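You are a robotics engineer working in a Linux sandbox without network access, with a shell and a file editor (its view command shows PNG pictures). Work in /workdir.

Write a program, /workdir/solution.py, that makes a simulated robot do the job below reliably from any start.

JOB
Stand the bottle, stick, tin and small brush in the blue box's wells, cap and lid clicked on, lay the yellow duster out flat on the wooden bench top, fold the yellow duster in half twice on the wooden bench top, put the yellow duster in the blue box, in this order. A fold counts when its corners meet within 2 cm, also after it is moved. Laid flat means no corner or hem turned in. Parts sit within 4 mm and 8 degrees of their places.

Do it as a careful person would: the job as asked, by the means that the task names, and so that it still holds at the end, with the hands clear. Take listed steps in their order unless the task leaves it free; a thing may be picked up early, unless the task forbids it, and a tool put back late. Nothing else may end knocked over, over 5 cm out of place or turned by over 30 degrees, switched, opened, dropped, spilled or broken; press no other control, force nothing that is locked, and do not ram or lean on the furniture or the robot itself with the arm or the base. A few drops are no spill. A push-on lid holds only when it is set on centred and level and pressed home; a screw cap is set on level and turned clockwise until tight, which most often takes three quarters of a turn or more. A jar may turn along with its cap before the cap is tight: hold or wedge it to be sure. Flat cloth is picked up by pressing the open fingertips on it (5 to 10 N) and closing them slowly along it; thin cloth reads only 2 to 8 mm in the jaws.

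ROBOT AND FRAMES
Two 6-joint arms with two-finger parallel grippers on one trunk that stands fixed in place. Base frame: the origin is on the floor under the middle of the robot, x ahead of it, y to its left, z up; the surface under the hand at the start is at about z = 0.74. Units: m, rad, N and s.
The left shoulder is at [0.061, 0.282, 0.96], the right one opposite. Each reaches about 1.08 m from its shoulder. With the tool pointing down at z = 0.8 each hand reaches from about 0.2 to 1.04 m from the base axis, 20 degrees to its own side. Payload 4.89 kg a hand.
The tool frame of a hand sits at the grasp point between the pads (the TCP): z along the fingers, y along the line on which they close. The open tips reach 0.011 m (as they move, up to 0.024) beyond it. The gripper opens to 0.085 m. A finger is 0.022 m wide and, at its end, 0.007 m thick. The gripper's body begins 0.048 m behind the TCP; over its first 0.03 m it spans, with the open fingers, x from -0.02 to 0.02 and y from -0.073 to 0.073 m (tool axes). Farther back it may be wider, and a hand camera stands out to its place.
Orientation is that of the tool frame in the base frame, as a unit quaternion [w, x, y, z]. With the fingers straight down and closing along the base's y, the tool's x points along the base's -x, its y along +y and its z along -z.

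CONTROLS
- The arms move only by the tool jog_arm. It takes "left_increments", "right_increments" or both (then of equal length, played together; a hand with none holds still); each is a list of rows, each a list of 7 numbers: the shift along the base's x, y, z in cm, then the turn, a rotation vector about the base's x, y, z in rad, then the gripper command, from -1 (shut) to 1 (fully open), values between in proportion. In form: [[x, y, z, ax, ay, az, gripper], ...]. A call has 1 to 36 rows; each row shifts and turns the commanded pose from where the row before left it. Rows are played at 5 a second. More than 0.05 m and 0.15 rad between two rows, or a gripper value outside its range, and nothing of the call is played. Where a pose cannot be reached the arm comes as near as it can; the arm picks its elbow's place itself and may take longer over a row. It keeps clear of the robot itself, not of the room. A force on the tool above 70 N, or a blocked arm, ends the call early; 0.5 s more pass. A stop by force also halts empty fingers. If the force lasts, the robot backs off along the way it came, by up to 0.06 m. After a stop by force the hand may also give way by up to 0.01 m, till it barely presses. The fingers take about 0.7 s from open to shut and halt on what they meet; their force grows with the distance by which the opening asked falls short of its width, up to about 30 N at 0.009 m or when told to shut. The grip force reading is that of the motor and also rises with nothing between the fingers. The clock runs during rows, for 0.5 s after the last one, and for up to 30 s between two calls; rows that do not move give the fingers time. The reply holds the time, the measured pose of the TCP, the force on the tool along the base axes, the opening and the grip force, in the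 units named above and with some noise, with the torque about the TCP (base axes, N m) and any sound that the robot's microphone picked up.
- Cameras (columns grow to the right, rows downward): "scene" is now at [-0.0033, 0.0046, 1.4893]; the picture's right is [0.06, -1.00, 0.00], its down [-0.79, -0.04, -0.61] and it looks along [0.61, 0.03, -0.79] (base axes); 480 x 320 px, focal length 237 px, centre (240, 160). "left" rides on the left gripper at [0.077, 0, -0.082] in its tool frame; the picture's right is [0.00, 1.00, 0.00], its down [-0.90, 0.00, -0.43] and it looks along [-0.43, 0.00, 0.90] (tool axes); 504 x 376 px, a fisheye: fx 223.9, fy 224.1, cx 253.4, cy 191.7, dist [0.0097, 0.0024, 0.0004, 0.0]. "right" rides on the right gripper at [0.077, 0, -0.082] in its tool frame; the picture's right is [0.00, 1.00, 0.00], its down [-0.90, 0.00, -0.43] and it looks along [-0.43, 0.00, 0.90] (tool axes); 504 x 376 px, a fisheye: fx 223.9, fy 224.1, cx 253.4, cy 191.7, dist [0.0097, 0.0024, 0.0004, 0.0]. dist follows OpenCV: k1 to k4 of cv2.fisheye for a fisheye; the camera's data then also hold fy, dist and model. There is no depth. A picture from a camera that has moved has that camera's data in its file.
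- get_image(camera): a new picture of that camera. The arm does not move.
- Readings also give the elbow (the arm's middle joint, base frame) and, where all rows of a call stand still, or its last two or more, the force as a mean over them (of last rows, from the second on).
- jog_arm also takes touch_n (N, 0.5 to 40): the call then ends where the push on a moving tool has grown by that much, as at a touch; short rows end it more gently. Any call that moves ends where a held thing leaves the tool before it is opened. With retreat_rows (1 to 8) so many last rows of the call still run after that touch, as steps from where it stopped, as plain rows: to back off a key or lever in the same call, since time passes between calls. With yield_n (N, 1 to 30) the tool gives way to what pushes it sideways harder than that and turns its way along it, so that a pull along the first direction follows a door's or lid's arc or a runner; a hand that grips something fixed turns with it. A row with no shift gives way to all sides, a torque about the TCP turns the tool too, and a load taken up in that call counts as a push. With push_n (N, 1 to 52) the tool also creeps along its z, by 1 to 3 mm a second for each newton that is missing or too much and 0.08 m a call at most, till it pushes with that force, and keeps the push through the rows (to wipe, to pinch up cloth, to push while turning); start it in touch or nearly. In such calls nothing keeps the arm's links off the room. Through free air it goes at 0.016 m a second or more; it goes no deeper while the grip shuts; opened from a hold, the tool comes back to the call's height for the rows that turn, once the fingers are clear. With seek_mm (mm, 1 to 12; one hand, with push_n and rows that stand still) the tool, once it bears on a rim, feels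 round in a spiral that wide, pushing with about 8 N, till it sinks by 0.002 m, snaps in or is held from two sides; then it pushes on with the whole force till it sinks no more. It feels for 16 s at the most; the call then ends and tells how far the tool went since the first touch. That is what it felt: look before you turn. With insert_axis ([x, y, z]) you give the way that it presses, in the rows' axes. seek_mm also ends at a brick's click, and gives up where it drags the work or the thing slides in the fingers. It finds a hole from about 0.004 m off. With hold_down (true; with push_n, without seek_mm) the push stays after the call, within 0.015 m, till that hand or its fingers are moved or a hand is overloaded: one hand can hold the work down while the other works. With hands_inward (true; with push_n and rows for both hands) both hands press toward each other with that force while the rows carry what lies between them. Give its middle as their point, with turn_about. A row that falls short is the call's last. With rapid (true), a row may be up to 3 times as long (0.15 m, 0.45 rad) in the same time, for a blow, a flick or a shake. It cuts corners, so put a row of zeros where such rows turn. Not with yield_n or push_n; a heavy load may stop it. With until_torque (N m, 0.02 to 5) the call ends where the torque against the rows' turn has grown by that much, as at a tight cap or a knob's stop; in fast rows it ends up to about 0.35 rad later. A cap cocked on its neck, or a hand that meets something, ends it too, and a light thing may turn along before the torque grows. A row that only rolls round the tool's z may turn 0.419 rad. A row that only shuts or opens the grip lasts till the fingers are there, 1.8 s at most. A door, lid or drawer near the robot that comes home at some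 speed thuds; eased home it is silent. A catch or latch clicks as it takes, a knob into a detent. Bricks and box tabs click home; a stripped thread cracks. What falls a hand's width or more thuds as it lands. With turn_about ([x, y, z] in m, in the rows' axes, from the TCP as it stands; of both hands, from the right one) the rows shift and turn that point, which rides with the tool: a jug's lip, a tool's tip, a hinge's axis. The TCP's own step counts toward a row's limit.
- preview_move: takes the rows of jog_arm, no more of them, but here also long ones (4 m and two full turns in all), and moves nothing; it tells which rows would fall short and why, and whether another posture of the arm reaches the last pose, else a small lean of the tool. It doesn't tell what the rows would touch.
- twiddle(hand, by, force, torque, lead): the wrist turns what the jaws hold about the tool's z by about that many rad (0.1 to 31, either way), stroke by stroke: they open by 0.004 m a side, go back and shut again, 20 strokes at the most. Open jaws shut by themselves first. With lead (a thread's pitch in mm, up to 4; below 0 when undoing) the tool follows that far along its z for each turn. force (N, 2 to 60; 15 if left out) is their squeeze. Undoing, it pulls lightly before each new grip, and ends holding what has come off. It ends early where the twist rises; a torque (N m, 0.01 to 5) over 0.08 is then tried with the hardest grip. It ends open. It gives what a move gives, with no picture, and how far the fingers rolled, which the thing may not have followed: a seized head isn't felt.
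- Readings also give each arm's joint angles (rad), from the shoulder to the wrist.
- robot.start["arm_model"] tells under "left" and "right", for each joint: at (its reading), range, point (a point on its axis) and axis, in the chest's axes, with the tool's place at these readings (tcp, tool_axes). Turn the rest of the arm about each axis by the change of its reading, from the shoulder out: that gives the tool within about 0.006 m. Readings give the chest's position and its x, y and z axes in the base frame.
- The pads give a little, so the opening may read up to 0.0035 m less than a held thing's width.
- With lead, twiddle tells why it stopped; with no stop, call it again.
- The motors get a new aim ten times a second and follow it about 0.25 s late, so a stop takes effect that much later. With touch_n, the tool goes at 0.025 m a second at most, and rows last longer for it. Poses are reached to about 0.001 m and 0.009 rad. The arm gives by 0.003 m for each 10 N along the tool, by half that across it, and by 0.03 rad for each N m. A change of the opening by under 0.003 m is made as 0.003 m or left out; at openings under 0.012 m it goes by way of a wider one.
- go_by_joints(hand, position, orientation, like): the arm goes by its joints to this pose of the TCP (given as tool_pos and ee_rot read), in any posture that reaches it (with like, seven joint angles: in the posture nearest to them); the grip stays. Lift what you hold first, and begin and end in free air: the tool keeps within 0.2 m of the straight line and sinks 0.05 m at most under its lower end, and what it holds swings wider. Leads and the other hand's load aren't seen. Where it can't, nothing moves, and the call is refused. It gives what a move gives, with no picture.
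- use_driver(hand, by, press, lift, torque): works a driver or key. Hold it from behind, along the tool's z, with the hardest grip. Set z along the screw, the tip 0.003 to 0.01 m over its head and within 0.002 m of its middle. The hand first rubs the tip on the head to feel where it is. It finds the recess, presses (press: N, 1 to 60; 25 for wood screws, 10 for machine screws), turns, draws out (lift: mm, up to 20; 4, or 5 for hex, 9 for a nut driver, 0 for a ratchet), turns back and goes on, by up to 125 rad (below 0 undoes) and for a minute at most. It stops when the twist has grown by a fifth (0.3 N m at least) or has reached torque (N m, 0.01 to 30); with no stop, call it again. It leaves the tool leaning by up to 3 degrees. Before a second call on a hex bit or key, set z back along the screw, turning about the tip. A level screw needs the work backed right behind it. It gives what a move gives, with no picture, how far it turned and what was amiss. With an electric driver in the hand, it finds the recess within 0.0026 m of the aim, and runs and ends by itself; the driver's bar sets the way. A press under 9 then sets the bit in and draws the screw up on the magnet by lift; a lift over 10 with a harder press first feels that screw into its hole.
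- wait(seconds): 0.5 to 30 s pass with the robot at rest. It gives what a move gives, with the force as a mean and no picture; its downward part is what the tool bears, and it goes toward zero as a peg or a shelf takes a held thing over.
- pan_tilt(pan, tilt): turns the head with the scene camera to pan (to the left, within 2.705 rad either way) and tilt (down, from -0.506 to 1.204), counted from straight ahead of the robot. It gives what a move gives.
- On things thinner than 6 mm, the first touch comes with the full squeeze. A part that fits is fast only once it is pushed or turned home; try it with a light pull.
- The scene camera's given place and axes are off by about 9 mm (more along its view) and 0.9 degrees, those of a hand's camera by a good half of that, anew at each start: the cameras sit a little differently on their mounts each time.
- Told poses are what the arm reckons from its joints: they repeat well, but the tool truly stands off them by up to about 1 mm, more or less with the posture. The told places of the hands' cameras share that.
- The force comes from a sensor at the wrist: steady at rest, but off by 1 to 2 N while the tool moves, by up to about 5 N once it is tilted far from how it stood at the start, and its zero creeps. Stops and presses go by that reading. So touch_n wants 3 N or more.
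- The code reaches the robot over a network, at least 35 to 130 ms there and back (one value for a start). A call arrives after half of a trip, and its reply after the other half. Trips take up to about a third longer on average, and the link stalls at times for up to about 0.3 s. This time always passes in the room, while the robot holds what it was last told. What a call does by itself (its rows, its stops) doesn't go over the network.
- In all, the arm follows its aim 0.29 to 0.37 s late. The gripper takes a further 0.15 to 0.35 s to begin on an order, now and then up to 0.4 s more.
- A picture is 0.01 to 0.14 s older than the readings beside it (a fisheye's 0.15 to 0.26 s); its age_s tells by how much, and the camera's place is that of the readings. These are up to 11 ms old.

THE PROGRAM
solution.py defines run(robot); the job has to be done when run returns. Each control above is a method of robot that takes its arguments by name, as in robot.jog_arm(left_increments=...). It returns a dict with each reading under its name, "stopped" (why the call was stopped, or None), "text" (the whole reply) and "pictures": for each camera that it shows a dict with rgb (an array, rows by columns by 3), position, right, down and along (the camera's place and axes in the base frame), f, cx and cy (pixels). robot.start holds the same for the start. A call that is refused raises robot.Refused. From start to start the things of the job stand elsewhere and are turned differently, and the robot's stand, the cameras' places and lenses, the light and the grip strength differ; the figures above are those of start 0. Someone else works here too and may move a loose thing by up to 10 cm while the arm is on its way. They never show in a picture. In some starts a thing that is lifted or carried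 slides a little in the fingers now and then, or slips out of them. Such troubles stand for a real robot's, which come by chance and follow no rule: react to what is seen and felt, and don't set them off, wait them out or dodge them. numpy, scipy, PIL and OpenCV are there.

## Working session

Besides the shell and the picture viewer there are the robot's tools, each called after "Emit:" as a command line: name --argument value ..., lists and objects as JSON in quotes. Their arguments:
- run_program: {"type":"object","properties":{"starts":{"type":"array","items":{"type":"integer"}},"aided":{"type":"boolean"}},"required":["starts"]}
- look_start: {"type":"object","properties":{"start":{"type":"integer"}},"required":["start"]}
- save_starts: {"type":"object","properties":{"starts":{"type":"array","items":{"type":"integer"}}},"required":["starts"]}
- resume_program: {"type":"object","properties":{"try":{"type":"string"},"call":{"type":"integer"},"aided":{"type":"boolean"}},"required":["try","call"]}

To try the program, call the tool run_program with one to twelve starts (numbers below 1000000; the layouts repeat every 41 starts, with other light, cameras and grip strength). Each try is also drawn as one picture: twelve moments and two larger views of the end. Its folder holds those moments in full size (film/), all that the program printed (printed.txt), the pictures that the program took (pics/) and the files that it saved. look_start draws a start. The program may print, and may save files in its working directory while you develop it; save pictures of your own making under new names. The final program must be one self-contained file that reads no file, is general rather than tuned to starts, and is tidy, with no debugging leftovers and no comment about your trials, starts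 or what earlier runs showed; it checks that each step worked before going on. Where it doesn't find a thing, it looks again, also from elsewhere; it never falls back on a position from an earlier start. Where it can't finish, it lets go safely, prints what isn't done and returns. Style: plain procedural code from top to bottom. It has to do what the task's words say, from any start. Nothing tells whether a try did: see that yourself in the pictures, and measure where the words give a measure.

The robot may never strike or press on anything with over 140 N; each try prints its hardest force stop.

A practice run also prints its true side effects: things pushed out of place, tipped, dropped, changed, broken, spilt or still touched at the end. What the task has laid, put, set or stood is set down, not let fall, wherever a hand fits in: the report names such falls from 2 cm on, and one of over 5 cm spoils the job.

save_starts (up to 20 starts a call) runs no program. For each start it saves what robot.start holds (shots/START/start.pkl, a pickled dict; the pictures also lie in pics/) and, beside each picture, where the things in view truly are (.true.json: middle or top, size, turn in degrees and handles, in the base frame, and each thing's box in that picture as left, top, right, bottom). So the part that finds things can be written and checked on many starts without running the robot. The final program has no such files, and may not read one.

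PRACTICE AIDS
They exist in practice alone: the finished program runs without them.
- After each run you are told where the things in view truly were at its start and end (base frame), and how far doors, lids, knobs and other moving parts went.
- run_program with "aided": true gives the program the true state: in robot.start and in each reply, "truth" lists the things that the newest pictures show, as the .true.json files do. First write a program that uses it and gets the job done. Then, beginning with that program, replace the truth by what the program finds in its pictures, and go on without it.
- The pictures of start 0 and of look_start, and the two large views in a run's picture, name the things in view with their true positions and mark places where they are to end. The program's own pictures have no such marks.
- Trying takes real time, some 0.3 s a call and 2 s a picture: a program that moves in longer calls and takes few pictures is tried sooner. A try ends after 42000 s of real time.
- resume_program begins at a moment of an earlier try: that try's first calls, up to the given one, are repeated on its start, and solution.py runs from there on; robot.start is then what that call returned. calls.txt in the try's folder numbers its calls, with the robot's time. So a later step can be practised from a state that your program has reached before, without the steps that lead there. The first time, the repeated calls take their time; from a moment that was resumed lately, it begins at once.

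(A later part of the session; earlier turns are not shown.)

View /tmp/m.png

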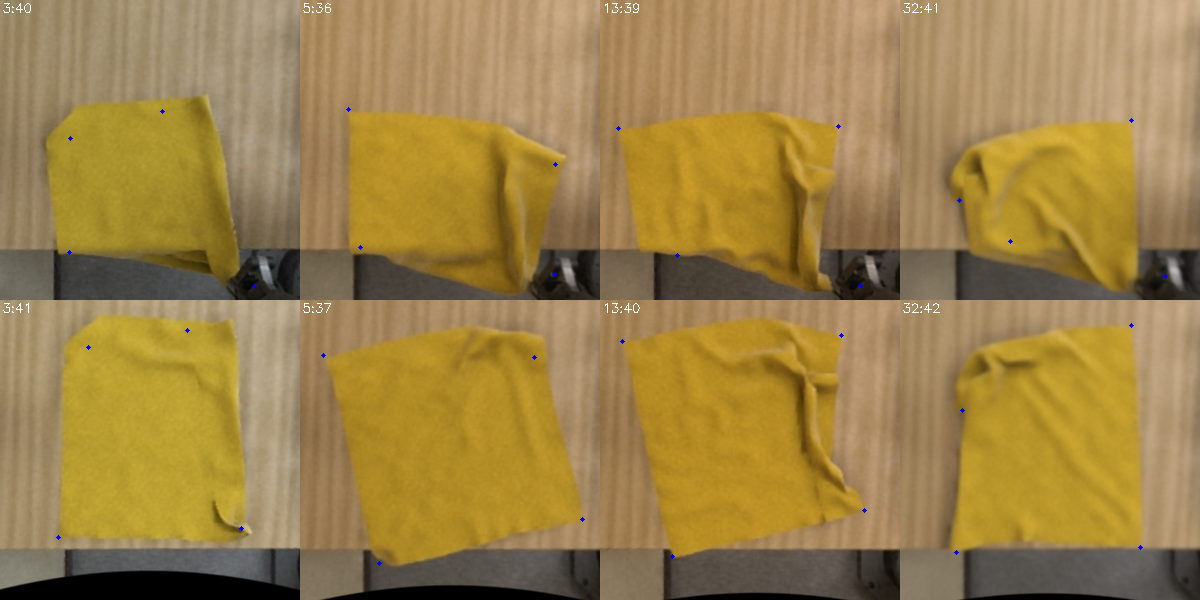

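```bash
cd /workdir; ls; ls dev; wc -l dev/p*.py
```

```text
__pycache__
dev
pics
runs
shots
solution.py
start0
tools_sum.py
base.py
build.sh
c1.py
c10.py
c11.py
c12.py
c13.py
c14.py
c15.py
c16.py
c17.py
c18.py
c19.py
c2.py
c20.py
c21.py
c22.py
c23.py
c24.py
c25.py
c26.py
c3.py
c4.py
c5.py
c6.py
c7.py
c8.py
c9.py
d1.py
data.py
dbg.py
dbg_cloth.py
dbg_parts.py
dbg_prev.py
dbg_skip.py
e1.py
e2.py
lib.py
mont.py
p0_head.py
p1_motion.py
p2_vision.py
p3_find.py
p4_hands.py
p5_parts.py
p6_cloth.py
p7_flat.py
p8_fold.py
p9_run.py
show.py
t1.py
t10.py
t11.py
t12.py
t13.py
t14.py
t2.py
t3.py
t4.py
t5.py
t6.py
t7.py
t8.py
t9.py
top.py
vis.py
   76 dev/p0_head.py
  205 dev/p1_motion.py
  139 dev/p2_vision.py
  228 dev/p3_find.py
  168 dev/p4_hands.py
  271 dev/p5_parts.py
   45 dev/p6_cloth.py
  208 dev/p7_flat.py
  142 dev/p8_fold.py
   23 dev/p9_run.py
 1505 total
```

```bash
cd /workdir/dev; cat p0_head.py p1_motion.py p4_hands.py
```

```text
"""Pack the care kit, lay the duster out flat, fold it twice and put it in the box."""
import math
from types import SimpleNamespace

import cv2
import numpy as np
from scipy.ndimage import gaussian_filter1d
from scipy.optimize import least_squares
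from scipy.spatial.transform import Rotation

HANDS = ("left", "right")
SIDE = {"left": 1.0, "right": -1.0}
UP = np.array([0.0, 0.0, 1.0])
TABLE = 0.74
FULL_OPEN = 0.085
CAMERA_AT = np.array([0.078, 0.0, -0.0809])
CAMERA_AXES = np.array([[0.0, -0.9027, -0.4303], [1.0, 0.0, 0.0], [0.0, -0.4303, 0.9027]])
LONGEST_STRETCH = 0.808
NO_LEAN = np.zeros(2)
PARK = {"left": np.array([0.45, 0.36, 1.02]), "right": np.array([0.42, -0.5, 1.02])}
LOOKOUTS = (("right", 0.42, 0.32), ("left", 0.34, 0.6), ("left", 0.16, 0.52), ("left", 0.16, 0.26))

BENCH_WIDTH = 0.8
BOX = (0.1537, 0.1162)
FOAM = 0.031
FOAM_EDGE = 0.075
WELL_LINE = 0.113
WELL_FLOOR = 0.014
LANE = 0.52
DUSTER = 0.305
BITE = 0.04
OVERHANG = 0.02
INSET = 0.026
LANDING = 0.008
CLAMPS = (((1.15, 0.0), (1.0, 0.0)), ((1.3, 0.0), (1.15, 0.25)), ((1.3, 0.0), (1.0, 0.25)),
          ((1.15, 0.0), (0.85, 0.25)), ((1.3, 0.0), (0.9, 0.45)), ((1.0, 0.0), (0.85, 0.0)))
SCOOP = ((-0.004, -0.026), (-0.005, -0.016), (-0.011, -0.005), (-0.009, 0.001), (-0.003, 0.002))

# A colour: how its tints (red/green, green/blue, brightness) differ from the wood's, and their tolerances.
WOOD = ((0.0, 0.0, 0.0), (0.07, 0.1, 0.6))
BLUE = ((-0.45, -0.6, -0.2), (0.25, 0.25, 0.9))
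YELLOW = ((0.04, 0.75, -0.45), (0.17, 0.4, 1.0))
GREEN = ((-0.55, 0.05, -0.4), (0.3, 0.25, 0.9))
BROWN = ((0.15, -0.15, -0.95), (0.3, 0.25, 0.5))
GREY_FOAM = ((-0.18, -0.3, -0.65), (0.14, 0.17, 0.45))

# A part: its height, its colour and the patch that has it, its tiers (radius or half sides, foot, top),
# how far below its top the fingertips hold it, and either its well (offset along the row of wells, size)
# or the part that it closes and how high its foot sits above that part's.
PARTS = {
    "bottle": SimpleNamespace(
        size=0.019, height=0.1, colour=((-0.11, -0.2, 0.0), (0.1, 0.14, 0.55)), patch=(0.019, 0.01, 0.078),
        tiers=[(0.019, 0.0, 0.068), (0.0135, 0.088, 0.088), (0.0067, 0.0995, 0.0995)],
        depth=0.048, well=(0.0805, 0.0203), closes=()),
    "stick": SimpleNamespace(
        size=0.0105, height=0.058, colour=((0.7, -0.16, -0.5), (0.42, 0.25, 0.9)), patch=(0.0105, 0.006, 0.058),
        tiers=[(0.0097, 0.0, 0.0575), (0.0097, 0.0575, 0.0575)],
        depth=0.024, well=(0.0294, 0.01126), closes=()),
    "tin": SimpleNamespace(
        size=0.024, height=0.038, colour=((0.0, 0.24, 0.18), (0.11, 0.17, 0.35)), patch=(0.02, 0.038, 0.038),
        tiers=[(0.0228, 0.0, 0.029), (0.0207, 0.0375, 0.0375)],
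        depth=0.017, well=(-0.0256, 0.0253), closes=()),
    "brush": SimpleNamespace(
        size=(0.0275, 0.0135), height=0.034, colour=((0.16, 0.1, -0.25), (0.105, 0.2, 0.65)), patch=((0.0275, 0.0135), 0.03, 0.03),
        tiers=[((0.0275, 0.0135), 0.017, 0.032)],
        depth=0.013, well=(-0.0856, (0.0289, 0.0149)), closes=()),
    "cap": SimpleNamespace(
        size=0.017, height=0.027, colour=((-0.55, 0.1, -0.4), (0.36, 0.3, 0.9)), patch=(0.017, 0.0, 0.027),
        tiers=[(0.0166, 0.0, 0.0265), (0.0166, 0.0265, 0.0265)],
        depth=0.016, well=None, closes=("bottle", 0.078)),
    "lid": SimpleNamespace(
        size=0.025, height=0.011, colour=((-0.14, -0.24, 0.2), (0.1, 0.17, 0.5)), patch=(0.025, 0.011, 0.011),
        tiers=[(0.0243, 0.009, 0.0102)],
        depth=0.008, well=None, closes=("tin", 0.03)),
}

st = SimpleNamespace()


class Trouble(Exception):
    """A step that did not work."""


# ---------------------------------------------------------------- geometry

def wrap(angle, period=2 * math.pi):
    return (angle + period / 2) % period - period / 2


def heading(angle):
    return np.array([math.cos(angle), math.sin(angle), 0.0])


def bearing(vector):
    return math.atan2(vector[1], vector[0])


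def at_height(point, z):
    return np.array([point[0], point[1], z])


def flat_distance(a, b):
    return math.hypot(a[0] - b[0], a[1] - b[1])


def attitude(yaw, lean=NO_LEAN):
    """Tool pointing down, camera on the side opposite to yaw, fingers then leant along lean."""
    return (Rotation.from_rotvec([lean[1], -lean[0], 0.0])
            * Rotation.from_euler("yz", [math.pi, yaw]))


def yaw_and_lean(rotation):
    z = rotation.as_matrix()[:, 2]
    lean = z[:2] * math.atan2(math.hypot(z[0], z[1]), -z[2]) / max(math.hypot(z[0], z[1]), 1e-9)
    upright = Rotation.from_rotvec([-lean[1], lean[0], 0.0]) * rotation
    return bearing(-upright.as_matrix()[:, 0]), lean


def tip_length(opening):
    """How far the fingertips reach beyond the TCP at this opening."""
    return math.sqrt(0.0571 ** 2 - (opening / 2 - 0.005) ** 2) - 0.0328


def on_bench(u, v, z=TABLE):
    """A point u from the bench's near end and v from its front edge towards the wall."""
    return at_height(st.bench_corner + u * heading(st.bench_yaw) + v * heading(st.bench_yaw + math.pi / 2), z)


def bench_uv(points):
    offset = np.asarray(points)[..., :2] - st.bench_corner[:2]
    return np.stack([offset @ heading(st.bench_yaw)[:2], offset @ heading(st.bench_yaw + math.pi / 2)[:2]], -1)


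# ---------------------------------------------------------------- the arms' shape and reach

def shoulder(hand):
    return np.array([0.06, 0.42 * SIDE[hand], 0.96])


def arm_heading(hand, wrist):
    d = wrist - shoulder(hand)
    return bearing(d) + SIDE[hand] * math.asin(min(1.0, 0.133 / math.hypot(d[0], d[1])))


def arm_shape(hand, position, rotation):
    """Stretch of the arm, roll of its last joint and balls (x, y, z, radius) that cover its links."""
    axes = rotation.as_matrix()
    z = axes[:, 2]
    wrist = position - 0.242 * z
    angle = arm_heading(hand, wrist)
    ahead, across = heading(angle), heading(angle + math.pi / 2)
    outward = SIDE[hand] * across
    link = np.cross(z, across)
    link /= np.linalg.norm(link)
    inner = wrist - 0.1 * link
    r, h = (inner - shoulder(hand)) @ ahead, inner[2] - 0.96
    stretch = math.hypot(r, h)
    roll = math.atan2(np.cross(link, axes[:, 0]) @ z, -axes[:, 0] @ link)
    rise = math.atan2(h, r) + math.acos(min(1.0, (0.425 ** 2 + stretch ** 2 - 0.392 ** 2) / (0.85 * stretch)))
    elbow = shoulder(hand) + 0.425 * (math.cos(rise) * ahead + math.sin(rise) * UP)
    outer = inner + 0.127 * outward
    balls = [[*(elbow + (outer - elbow) * s), 0.05] for s in (0.25, 0.5, 0.75)]
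    balls += [[*elbow, 0.075], [*(elbow - 0.138 * outward), 0.075], [*outer, 0.06],
              [*(inner + 0.06 * outward), 0.045], [*inner, 0.05], [*(inner - 0.02 * link), 0.05],
              [*wrist, 0.05], [*(position - 0.17 * z), 0.042], [*(position - 0.11 * z), 0.042],
              [*(position + axes @ CAMERA_AT), 0.028]]
    return stretch, roll, np.array(balls)


def wall_gap(balls):
    return float(np.min(BENCH_WIDTH - bench_uv(balls)[:, 1] - balls[:, 3]))


def can_reach(hand, position, yaw, lean=NO_LEAN):
    stretch, roll, balls = arm_shape(hand, position, attitude(yaw, lean))
    over_bench = bench_uv(balls)[:, 0] + balls[:, 3] > -0.008
    return (0.2 < stretch < LONGEST_STRETCH and abs(roll) < 2.95 and wall_gap(balls) > 0.012
            and np.all((balls[:, 2] - balls[:, 3])[over_bench] > TABLE + 0.008))


def least_lean(hand, position, yaw, lean=NO_LEAN, most=1.05):
    """The lean nearest to the wished one with which the hand gets there, or None."""
    out = heading(bearing(position - shoulder(hand)))[:2]
    to_wall = heading(st.bench_yaw + math.pi / 2)[:2]
    for amount in np.arange(0.0, most, 0.05):
        for way in (out, (out + to_wall) / np.linalg.norm(out + to_wall), to_wall):
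            if can_reach(hand, position, yaw, lean + amount * way):
                return lean + amount * way
    return None


# ---------------------------------------------------------------- moving

def keep(reply):
    st.reply = reply
    st.heard += [line for line in reply["text"].splitlines() if line.startswith("heard")]
    return reply


def tool_position(hand):
    return np.array(st.reply[hand + "_tool_pos"])


def tool_rotation(hand):
    w, x, y, z = st.reply[hand + "_ee_rot"]
    return Rotation.from_quat([x, y, z, w])


def tool_yaw(hand):
    return yaw_and_lean(tool_rotation(hand))[0]


def opening(hand):
    return st.reply[hand + "_opening"]


def grip_command(width):
    return float(np.clip(2 * width / FULL_OPEN - 1, -1, 1))


def still_rows(hand, count):
    return [[0.0] * 6 + [st.grip[hand]]] * count


def play(rows, **options):
    """Play rows for one or both hands, in calls of at most 36; returns why they stopped, or None."""
    for first in range(0, len(next(iter(rows.values()))), 36):
        part = {hand: [[float(x) for x in row] for row in rows[hand][first:first + 36]] for hand in rows}
        reply = keep(st.robot.jog_arm(**{hand + "_increments": part[hand] for hand in part}, **options))
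        for hand in part:
            st.grip[hand] = part[hand][-1][6]
        if reply["stopped"]:
            return reply["stopped"]
    return None


def unwound(hand, position, yaw):
    """The yaw, counted so that the way to it does not cross the last joint's stop."""
    middle = arm_heading(hand, position)
    return middle + wrap(yaw - middle)


def path_rows(paths, step, turn_step=0.14):
    """Rows that lead the hands together through their lists of (position, yaw, lean)."""
    rows, now = {hand: [] for hand in paths}, {}
    for hand in paths:
        yaw, lean = yaw_and_lean(tool_rotation(hand))
        now[hand] = np.r_[tool_position(hand), unwound(hand, tool_position(hand), yaw), lean]
    for poses in zip(*paths.values()):
        goal = {hand: np.r_[p, unwound(hand, p, yaw), lean] for hand, (p, yaw, lean) in zip(paths, poses)}
        count = math.ceil(max(max(np.linalg.norm((goal[hand] - now[hand])[:3]) / step,
                                  np.linalg.norm((goal[hand] - now[hand])[3:]) / turn_step, 1) for hand in paths))
        for hand in paths:
            way = np.linspace(now[hand], goal[hand], count + 1)
            for a, b in zip(way, way[1:]):
                turn = attitude(b[3], b[4:]) * attitude(a[3], a[4:]).inv()
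                rows[hand].append(np.r_[100 * (b - a)[:3], turn.as_rotvec(), st.grip[hand]].tolist())
        now = goal
    return rows


def travel(paths, step=0.045, rest=0, **options):
    rows = path_rows(paths, step)
    return play({hand: rows[hand] + still_rows(hand, rest) for hand in rows}, **options)


def pose(hand, position, yaw, lean=NO_LEAN):
    """A pose at this place that the hand can take, leaning no more than it must."""
    found = least_lean(hand, position, yaw, lean)
    if found is None:
        raise Trouble("the %s hand cannot reach %s" % (hand, np.round(position, 2)))
    return position, yaw, found


def shift(hand, by, step=0.045, rest=0, **options):
    return travel({hand: [(tool_position(hand) + by, *yaw_and_lean(tool_rotation(hand)))]}, step, rest, **options)


def set_jaws(hands, width, count=1):
    goal = grip_command(width)
    play({hand: [[0.0] * 6 + [g] for g in np.linspace(st.grip[hand], goal, count + 1)[1:]] for hand in hands})


# ---------------------------------------------------------------- keeping clear and looking

def gripper_balls(position, yaw, lean, width):
    """Balls (x, y, z, radius) that cover the fingers, the gripper's body and the camera."""
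    tip = tip_length(width)
    balls = [(x, side * (width / 2 + 0.004), tip - back, 0.004)
             for side in (-1, 1) for x in (-0.007, 0.007) for back in (0.004, 0.014, 0.026)]
    balls += [(0, side * (width / 2 + 0.014), tip - 0.045, 0.014) for side in (-1, 1)]
    balls += [(0, y, -0.068, 0.022) for y in (-0.05, -0.025, 0, 0.025, 0.05)]
    balls = np.array(balls + [(0, 0, -0.115, 0.042), (*CAMERA_AT, 0.028)])
    balls[:, :3] = position + attitude(yaw, lean).apply(balls[:, :3])
    return balls


def load_balls(hand, position, yaw, lean):
    """Small balls round the foot of the part that the hand holds."""
    if st.load[hand] is None:
        return np.zeros((0, 4))
    name, offset, turn = st.load[hand]
    points = position + attitude(yaw, lean).apply(offset + turn.apply(rim(PARTS[name].size, 0.0, 12)[0]))
    return np.c_[points, np.full(len(points), 0.002)]


def posts(*leaving_out):
    """Upright cylinders (x, y, radius, top) that stand for all things on the bench."""
    box = grid_points(st.box, st.box_yaw, *np.subtract(BOX, 0.006), 0.0124).reshape(-1, 3)
    things = [np.c_[box[:, :2], np.zeros((len(box), 2)) + [0.007, TABLE + FOAM]]] * ("box" not in leaving_out)
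    things += [[[*place[:2], np.linalg.norm(PARTS[name].size), place[2] + PARTS[name].height]]
               for name, (place, _) in st.places.items() if name not in leaving_out]
    things += [np.c_[points, np.zeros((len(points), 2)) + [0.003, top]]
               for name, (points, top) in st.patches.items() if name not in leaving_out]
    return np.concatenate(things + [np.zeros((1, 4))])


def clearance(balls, cylinders):
    aside = np.hypot(*(balls[:, None, :2] - cylinders[:, :2]).transpose(2, 0, 1)) - cylinders[:, 2]
    above = balls[:, 2:3] - cylinders[:, 3]
    return float(np.min(np.hypot(np.maximum(aside, 0), np.maximum(above, 0)) - balls[:, 3:]))


def settle(hand, position, yaw, lean=NO_LEAN, step=0.045, **options):
    """Go straight to a pose and make up for what is missing; returns why the move stopped, or None."""
    for _ in range(3):
        stopped = travel({hand: [(position, yaw, lean)]}, step, **options)
        if stopped or np.linalg.norm(tool_position(hand) - position) < 0.0006:
            return stopped
    if np.linalg.norm(tool_position(hand) - position) > 0.004:
        raise Trouble("the %s hand did not get to %s" % (hand, np.round(position, 2)))
    return None


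def way_over(hand, position, yaw, lean):
    """A path to this pose that passes over the things on the bench, but no higher than it must."""
    start, (start_yaw, start_lean) = tool_position(hand), yaw_and_lean(tool_rotation(hand))
    ends = np.array([np.r_[start, unwound(hand, start, start_yaw), start_lean],
                     np.r_[position, unwound(hand, position, yaw), lean]])
    cylinders = posts(st.load[hand] and st.load[hand][0])
    for z in np.arange(min(ends[:, 2]), 1.05, 0.01):
        ends[:, 2] = np.maximum(ends[:, 2], z)
        poses = [(p[:3], p[3], p[4:]) for p in np.linspace(*ends, 4 + int(flat_distance(start, position) / 0.02))]
        if all(clearance(np.r_[gripper_balls(*p, opening(hand)), load_balls(hand, *p)], cylinders) > 0.012
               for p in poses):
            break
    return [poses[0], poses[-1], (position, yaw, lean)]


def park(hand):
    if np.linalg.norm(tool_position(hand) - PARK[hand]) > 0.02:
        for _ in range(2):
            travel({hand: way_over(hand, PARK[hand], 0.0, NO_LEAN)})
            if np.linalg.norm(tool_position(hand) - PARK[hand]) < 0.02:
                break


def approach(hand, position, yaw, lean=NO_LEAN, step=0.045):
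    """Bring one hand to a pose in free air."""
    stopped = travel({hand: way_over(hand, position, yaw, lean)}, step)
    if not stopped and np.linalg.norm(tool_position(hand) - position) > 0.002:
        stopped = settle(hand, position, yaw, lean, step)
    if stopped:
        raise Trouble(stopped)


def go(hand, position, yaw, lean=NO_LEAN, step=0.045):
    """Bring one hand to a pose in free air, with the other one out of its way."""
    park(HANDS[hand == "left"])
    approach(hand, position, yaw, lean, step)


def hand_view(hand, picture):
    """The view of a picture just taken; the open gripper in it tells how the camera sits."""
    if opening(hand) > 0.084 and len(st.mounts[hand]) < 5:
        st.mounts[hand].append(find_mount(make_view(picture, np.zeros(3), np.eye(3), np.zeros(6))))
    best = max(quality for _, quality in st.mounts[hand])
    mount = np.mean([mount for mount, quality in st.mounts[hand] if quality > 0.8 * best], 0)
    axes = tool_rotation(hand).as_matrix()
    return make_view(picture, tool_position(hand) + axes @ CAMERA_AT, axes @ CAMERA_AXES, mount)


def look(hand):
    play({hand: still_rows(hand, 1)})
    return add_tints(hand_view(hand, st.robot.get_image(camera=hand)["pictures"][hand]), bench_points(0.015))


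def shown_by_all(views, colour, points):
    """Which points have this colour in every view that shows them."""
    values = np.array([sample(likeness(view, colour), project(view, points), np.nan) for view in views])
    return np.any(values > 0.4, 0) & ~np.any(values < 0.15, 0)


def first_look():
    """Find the box and the bench top roughly, with the head's camera."""
    picture = st.robot.start["pictures"]["scene"]
    ahead = grid_points(np.array([0.7, 0.0, TABLE]), 0.0, 0.45, 0.5, 0.015)
    for pan in (0.0, 0.5, -0.5, None):
        axes = np.array([picture["right"], picture["down"], picture["along"]]).T
        view = add_tints(make_view(picture, np.array(picture["position"]), axes, np.zeros(6)), ahead)
        if find_box([view], ahead):
            add_tints(view, grid_points(st.box, st.box_yaw, 0.3, 0.3, 0.01))
            if find_bench([view], in_box(-0.3, -BENCH_WIDTH / 2, 0.0), st.box_yaw, 0.3):
                return
        if pan is not None:
            travel({hand: [(PARK[hand], 0.0, NO_LEAN)] for hand in HANDS})
            keep(st.robot.pan_tilt(pan=pan, tilt=0.9))
            picture = st.robot.get_image(camera="scene")["pictures"]["scene"]
    raise Trouble("the blue box on its bench was not found")


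def look_round():
    """Pictures of the work place from above; each round is taken from slightly other places."""
    views = []
    aside = 0.03 * heading(2.4 * st.rounds) * (st.rounds > 0)
    st.rounds += 1
    for hand, u, v in LOOKOUTS:
        position = on_bench(u, v, 1.02) + aside
        lean = least_lean(hand, position, st.bench_yaw, most=0.5)
        if lean is not None:
            st.grip[hand] = 1.0
            go(hand, position, st.bench_yaw, lean)
            views.append(look(hand))
    return views


def survey():
    """Find the bench, the box, the duster and the parts that are still loose."""
    views = look_round()
    if st.rounds == 1:
        find_bench(views, st.bench_corner, st.bench_yaw, 0.06)
    if not find_box(views, bench_points(0.012)):
        raise Trouble("the blue box was not found")
    fit_box(min(views, key=lambda view: np.linalg.norm(view.position - st.box)))
    places = on_ground(bench_points(0.004).reshape(-1, 3))
    st.places = {name: (seat(name), st.box_yaw) for name in st.done}
    for name in ("stick", "cap", "tin", "brush", "lid", "bottle"):
        if name not in st.done:
            taken = [place for place, _ in st.places.values()] + st.mistakes[name][-2:]
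            free = np.all([np.hypot(*(places - place)[:, :2].T) > 0.024 for place in taken + [np.zeros(3)]], 0)
            place, yaw, score = find_part(views, name, places[free])
            if score > 0.12:
                st.places[name] = place, yaw
    points = bench_points(0.006).reshape(-1, 3) + 0.02 * UP
    green = points[shown_by_all(views, GREEN, points)]
    if "cap" in st.places:
        green = green[np.hypot(*(green - st.places["cap"][0])[:, :2].T) > 0.035]
    st.patches = {"duster": (points[shown_by_all(views, YELLOW, points)][:, :2], TABLE + 0.055),
                  "tray": (green[:, :2], TABLE + 0.026)}
```

```bash
cd /workdir/dev; cat p6_cloth.py p7_flat.py
```

```text
# ---------------------------------------------------------------- handling the duster

def touch_down(hands, reach=0.03):
    """Lower the hands till they touch."""
    for hand in hands:
        play({hand: [[0, 0, -0.4, 0, 0, 0, st.grip[hand]]] * round(reach / 0.004)}, touch_n=4)


def holds_cloth(hand):
    return opening(hand) > 0.0005


def pinch(hand, point, yaw, width=0.045, force=7, drift=0.0):
    """Press the open fingertips on the cloth and close them along it; tells whether they hold cloth.

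    With a drift of 1 or -1 the finger on the left or right of the yaw stays where it is.
    """
    st.grip[hand] = grip_command(width)
    position, yaw, lean = pose(hand, at_height(point, TABLE + tip_length(width)), yaw)
    approach(hand, position + 0.06 * UP, yaw, lean)
    travel({hand: [(position + 0.02 * UP, yaw, lean)]}, 0.02)
    touch_down([hand])
    widths = [*np.linspace(width, 0.014, max(1, round((width - 0.014) / 0.006)) + 1), 0.0]
    along = 50 * drift * heading(yaw + math.pi / 2)
    rows = [[*(along * (a - b)), 0, 0, 0, grip_command(b)] for a, b in zip(widths, widths[1:])]
    play({hand: still_rows(hand, 3) + rows + [[0.0] * 6 + [-1.0]] * 4}, push_n=force)
    return holds_cloth(hand)


def pull_duster_from(place):
    """Draw the duster a few centimetres away from a part that it covers."""
    cloth = np.c_[st.patches["duster"][0], np.full(len(st.patches["duster"][0]), TABLE)]
    near = cloth[np.linalg.norm(cloth - place, axis=1) < 0.1]
    if len(near):
        away = heading(bearing(near.mean(0) - place))
        yaw = bearing(away) - math.pi / 2
        hand = min(HANDS, key=lambda hand: flat_distance(shoulder(hand), place))
        park(HANDS[hand == "left"])
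        if pinch(hand, place + 0.06 * away, yaw + math.pi * (abs(wrap(yaw - arm_heading(hand, place))) > 1.6), 0.04):
            shift(hand, 0.02 * UP + 0.045 * away, 0.012)
            shift(hand, 0.015 * (away - UP), 0.012)
        set_jaws([hand], 0.04)
        shift(hand, 0.08 * UP, 0.02)


# ---------------------------------------------------------------- seeing the duster

def duster_outline(view):
    """The outline, as u and v on the bench, of the largest yellow patch in the view."""
    points = grid_points(on_bench(0.25, BENCH_WIDTH / 2, TABLE + 0.003), st.bench_yaw, 0.35, BENCH_WIDTH / 2, 0.001)
    tint = sample(view.tint, project(view, points), np.nan)
    mask = cv2.morphologyEx(np.uint8((tint[..., 1] > 0.27) & (tint[..., 0] > -0.2)), cv2.MORPH_OPEN, np.ones((3, 3)))
    outlines = cv2.findContours(mask, cv2.RETR_EXTERNAL, cv2.CHAIN_APPROX_NONE)[0]
    outline = max(outlines, key=cv2.contourArea, default=None)
    if outline is None or cv2.contourArea(outline) < 3000:
        raise Trouble("the duster is not to be seen")
    return bench_uv(points[outline[:, 0, 1], outline[:, 0, 0]])


def see_duster(hand, place, height=0.36, yaw=0.0):
    """Look down on this place of the bench; returns the duster's outline."""
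    st.grip[hand] = 1.0
    yaw += st.bench_yaw
    approach(hand, *pose(hand, on_bench(*place, TABLE + height) + 0.06 * heading(yaw), yaw))
    return duster_outline(look(hand))


def plane_axes(yaw):
    return np.array([heading(yaw)[:2], heading(yaw + math.pi / 2)[:2]])


def sharpest_tip(outline):
    """The point of the outline's hull with the least cloth round about it."""
    disc = np.concatenate([rim(radius, 0.0, 36)[0][:, :2] for radius in (0.025, 0.04)])
    border = np.float32(outline[::4])
    return min(cv2.convexHull(border)[:, 0],
               key=lambda tip: sum(cv2.pointPolygonTest(border, tuple(spot), False) > 0 for spot in tip + disc))


def shape_of(outline):
    """The rectangle that fits the outline, the outline's near and far corners on each hand's side, and the worst gap."""
    middle, _, angle = cv2.minAreaRect(np.float32(outline))
    yaw = wrap(math.radians(angle), math.pi / 2)

    def misfit(numbers):
        return np.max(np.abs((outline - numbers[:2]) @ plane_axes(numbers[2]).T) - numbers[3:], 1)

    guess = [*middle, yaw, *np.abs((outline - middle) @ plane_axes(yaw).T).max(0)]
    numbers = least_squares(misfit, guess, loss="soft_l1", f_scale=0.001).x
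    ideal = numbers[:2] + (numbers[3:] * [[-1, 1], [-1, -1], [1, 1], [1, -1]]) @ plane_axes(numbers[2])
    corners = outline[np.linalg.norm(ideal[:, None] - outline, axis=2).argmin(1)]
    return SimpleNamespace(middle=numbers[:2], yaw=numbers[2], sides=2 * numbers[3:],
                           near=dict(zip(HANDS, corners[:2])), far=dict(zip(HANDS, corners[2:])),
                           gap=max(np.linalg.norm(corners - ideal, axis=1).max(), np.abs(misfit(numbers)).max()))


# ---------------------------------------------------------------- laying the duster out

def bench_lean(lean):
    return lean @ plane_axes(st.bench_yaw)


def tip_pose(hand, place, height, yaw, lean=NO_LEAN):
    """The pose with the shut fingertips at this height over a place; place, yaw and lean count from the bench."""
    tip, yaw, lean = on_bench(*place, TABLE + height), st.bench_yaw + yaw, bench_lean(lean)
    _, _, lean = pose(hand, tip - attitude(yaw, lean).apply([0, 0, tip_length(0.0)]), yaw, lean)
    return tip - attitude(yaw, lean).apply([0, 0, tip_length(0.0)]), yaw, lean


def tip_place(hand):
    return bench_uv(tool_position(hand) + tool_rotation(hand).apply([0, 0, tip_length(0.0)]))


def span_held():
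    return flat_distance(tip_place("left"), tip_place("right"))


def lead(paths, step=0.03):
    """Lead the hands through their poses, and make sure that they got there."""
    stopped = travel(paths, step)
    if stopped or any(np.linalg.norm(tool_position(hand) - paths[hand][-1][0]) > 0.012 for hand in paths):
        raise Trouble(stopped or "the hands did not get where they should")


def carry(hand, stations, step=0.03):
    """Lead one hand with the cloth through stations of (place, height, yaw)."""
    lead({hand: [tip_pose(hand, *station) for station in stations]}, step)


def carry_between(span, stations, step=0.03):
    """Lead both hands, span apart and facing each other, through stations of (middle, height, yaw of the right)."""
    lead({hand: [tip_pose(hand, middle + SIDE[hand] * span / 2 * heading(yaw)[:2], height, yaw + math.pi * (hand == "left"))
                 for middle, height, yaw in stations] for hand in HANDS}, step)


def lift_and_stretch(middle, height, yaw):
    """Lift the duster with both hands and draw them apart till it is taut; returns a span just short of that."""
    left, right = tip_place("left"), tip_place("right")
    carry_between(max(span_held() - 0.015, 0.17),
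                  [((left + right) / 2, height / 2, bearing(left - right)), (middle, height, yaw)], 0.04)
    along = 0.4 * heading(st.bench_yaw + yaw)
    play({hand: [[*(SIDE[hand] * along), 0, 0, 0, -1.0]] * 25 for hand in HANDS}, touch_n=3.5)
    return span_held() - 0.012


def lift_off(hands):
    play({hand: [[0, 0, 2.5, 0, 0, 0, st.grip[hand]]] * 3 for hand in hands})


def let_go(hands):
    set_jaws(hands, 0.05)
    lift_off(hands)


def take_tip(hand, outline, tip):
    """Pinch the duster just inside a tip of its outline."""
    inward = bearing(outline[np.abs(np.linalg.norm(outline - tip, axis=1) - 0.045) < 0.003].mean(0) - tip)
    for bite, width in ((BITE, 0.045), (BITE + 0.008, 0.06)):
        if pinch(hand, on_bench(*(tip + bite * heading(inward)[:2])), st.bench_yaw + inward, width):
            return
        let_go([hand])
    raise Trouble("the fingers did not catch the duster")


def take_diagonal(outline):
    """Hang the duster from a tip and lay it down trailing: its tail is a corner. Ends holding two opposite ones."""
    tip, yaw, landing = sharpest_tip(outline), -math.pi / 4, np.array([0.37, st.lane - 0.115])
    along = heading(yaw)[:2]
    for _ in range(4):
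        take_tip("left", outline, tip)
        carry("left", [(tip_place("left"), 0.25, tool_yaw("left") - st.bench_yaw), (landing, 0.42, yaw)], 0.045)
        carry("left", [(landing - way * along, height, yaw)
                       for way, height in ((0.0, 0.4), (0.1, 0.32), (0.22, 0.2), (0.31, 0.1), (0.37, 0.04))], 0.035)
        outline = see_duster("right", landing - 0.08 * along, 0.24, yaw + math.pi)
        tip = outline[np.argmax(outline @ along)]
        if flat_distance(tip, tip_place("left")) > 0.32:
            take_tip("right", outline, tip)
            return
        let_go(["left"])
        park("right")
    raise Trouble("no corner of the duster was found")


def take_neighbour():
    """Lay the duster down as a triangle; the left hand then takes its apex, a neighbour of the right hand's corner."""
    across, apex, yaw = heading(math.pi / 4)[:2], np.array([0.09, st.lane - 0.14]), 3 * math.pi / 4
    span = lift_and_stretch(apex + 0.03 * across, 0.27, yaw)
    carry_between(span, [(apex + way * across, height, yaw)
                         for way, height in ((0.0, 0.23), (0.07, 0.17), (0.16, 0.09), (0.24, 0.03))], 0.025)
    let_go(["left"])
    outline = see_duster("left", apex + 0.04 * across, 0.25)
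    take_tip("left", outline, outline[np.argmin(outline @ across)])


def lay_sheet():
    """Draw the duster, hanging from two corners, along the bench top till those corners hang over its end."""
    span = lift_and_stretch(np.array([0.26, st.lane]), 0.33, math.pi / 2)
    if not 0.2 < span < 0.3:
        raise Trouble("the hands do not hold two neighbouring corners")
    carry_between(span, [(np.array([u, st.lane]), height, math.pi / 2) for u, height in
                         ((0.29, 0.3), (0.22, 0.24), (0.12, 0.14), (0.02, 0.05), (-0.045, 0.02))], 0.025)
    let_go(["left"])
    outline = see_duster("left", (0.12, st.lane + 0.03))
    if cv2.contourArea(np.float32(outline)) < 0.045:
        raise Trouble("the duster did not open out")
    let_go(["right"])
    park("right")
    return shape_of(outline)


def slide(place, yaw, by, turn=0.0):
    """Press the left hand's open fingertips on the flat duster, and shift and turn it with them."""
    st.grip["left"] = 1.0
    position, yaw, lean = pose("left", on_bench(*place, TABLE + tip_length(FULL_OPEN) + 0.022), st.bench_yaw + yaw)
    approach("left", position + 0.03 * UP, yaw, lean)
    travel({"left": [(position, yaw, lean)]}, 0.02)
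    touch_down(["left"])
    count = max(2, math.ceil(np.linalg.norm(by) / 0.012), math.ceil(abs(turn) / 0.08))
    step = [*(100 * by @ plane_axes(st.bench_yaw) / count), 0, 0, 0, turn / count, 1.0]
    play({"left": still_rows("left", 2) + [step] * count + still_rows("left", 1)}, push_n=4)
    lift_off(["left"])


def see_shape(middle, length):
    """The duster's shape, seen from no higher than its length asks."""
    return shape_of(see_duster("left", middle, 0.09 + length))


def put_duster_down():
    """Leave the duster on the bench top, whichever hands hold it."""
    holding = [hand for hand in HANDS if st.grip[hand] == -1]
    if len(holding) == 2:
        carry_between(span_held(), [(np.array([0.18, st.lane]), height, math.pi / 2) for height in (0.3, 0.04)])
    elif holding:
        yaw = tool_yaw(holding[0]) - st.bench_yaw
        carry(holding[0], [(np.array([u, st.lane - 0.08]), height, yaw) for u, height in ((0.1, 0.25), (0.3, 0.04))])
    let_go(HANDS)


def lay_out():
    """Lay the duster out flat; returns its shape."""
    park("right")
    take_diagonal(see_duster("left", (0.17, st.lane - 0.03)))
    take_neighbour()
    shape = lay_sheet()
    far = (shape.far["left"] + shape.far["right"]) / 2
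    slide(far - [0.07, 0.0], 0.0, [DUSTER + 0.012, st.lane] - far, -shape.yaw)
    shape = see_shape((DUSTER / 2 + 0.012, st.lane), DUSTER)
    if min(shape.sides) < DUSTER - 0.02 or shape.gap > 0.022:
        raise Trouble("the duster does not lie flat")
    return shape
```

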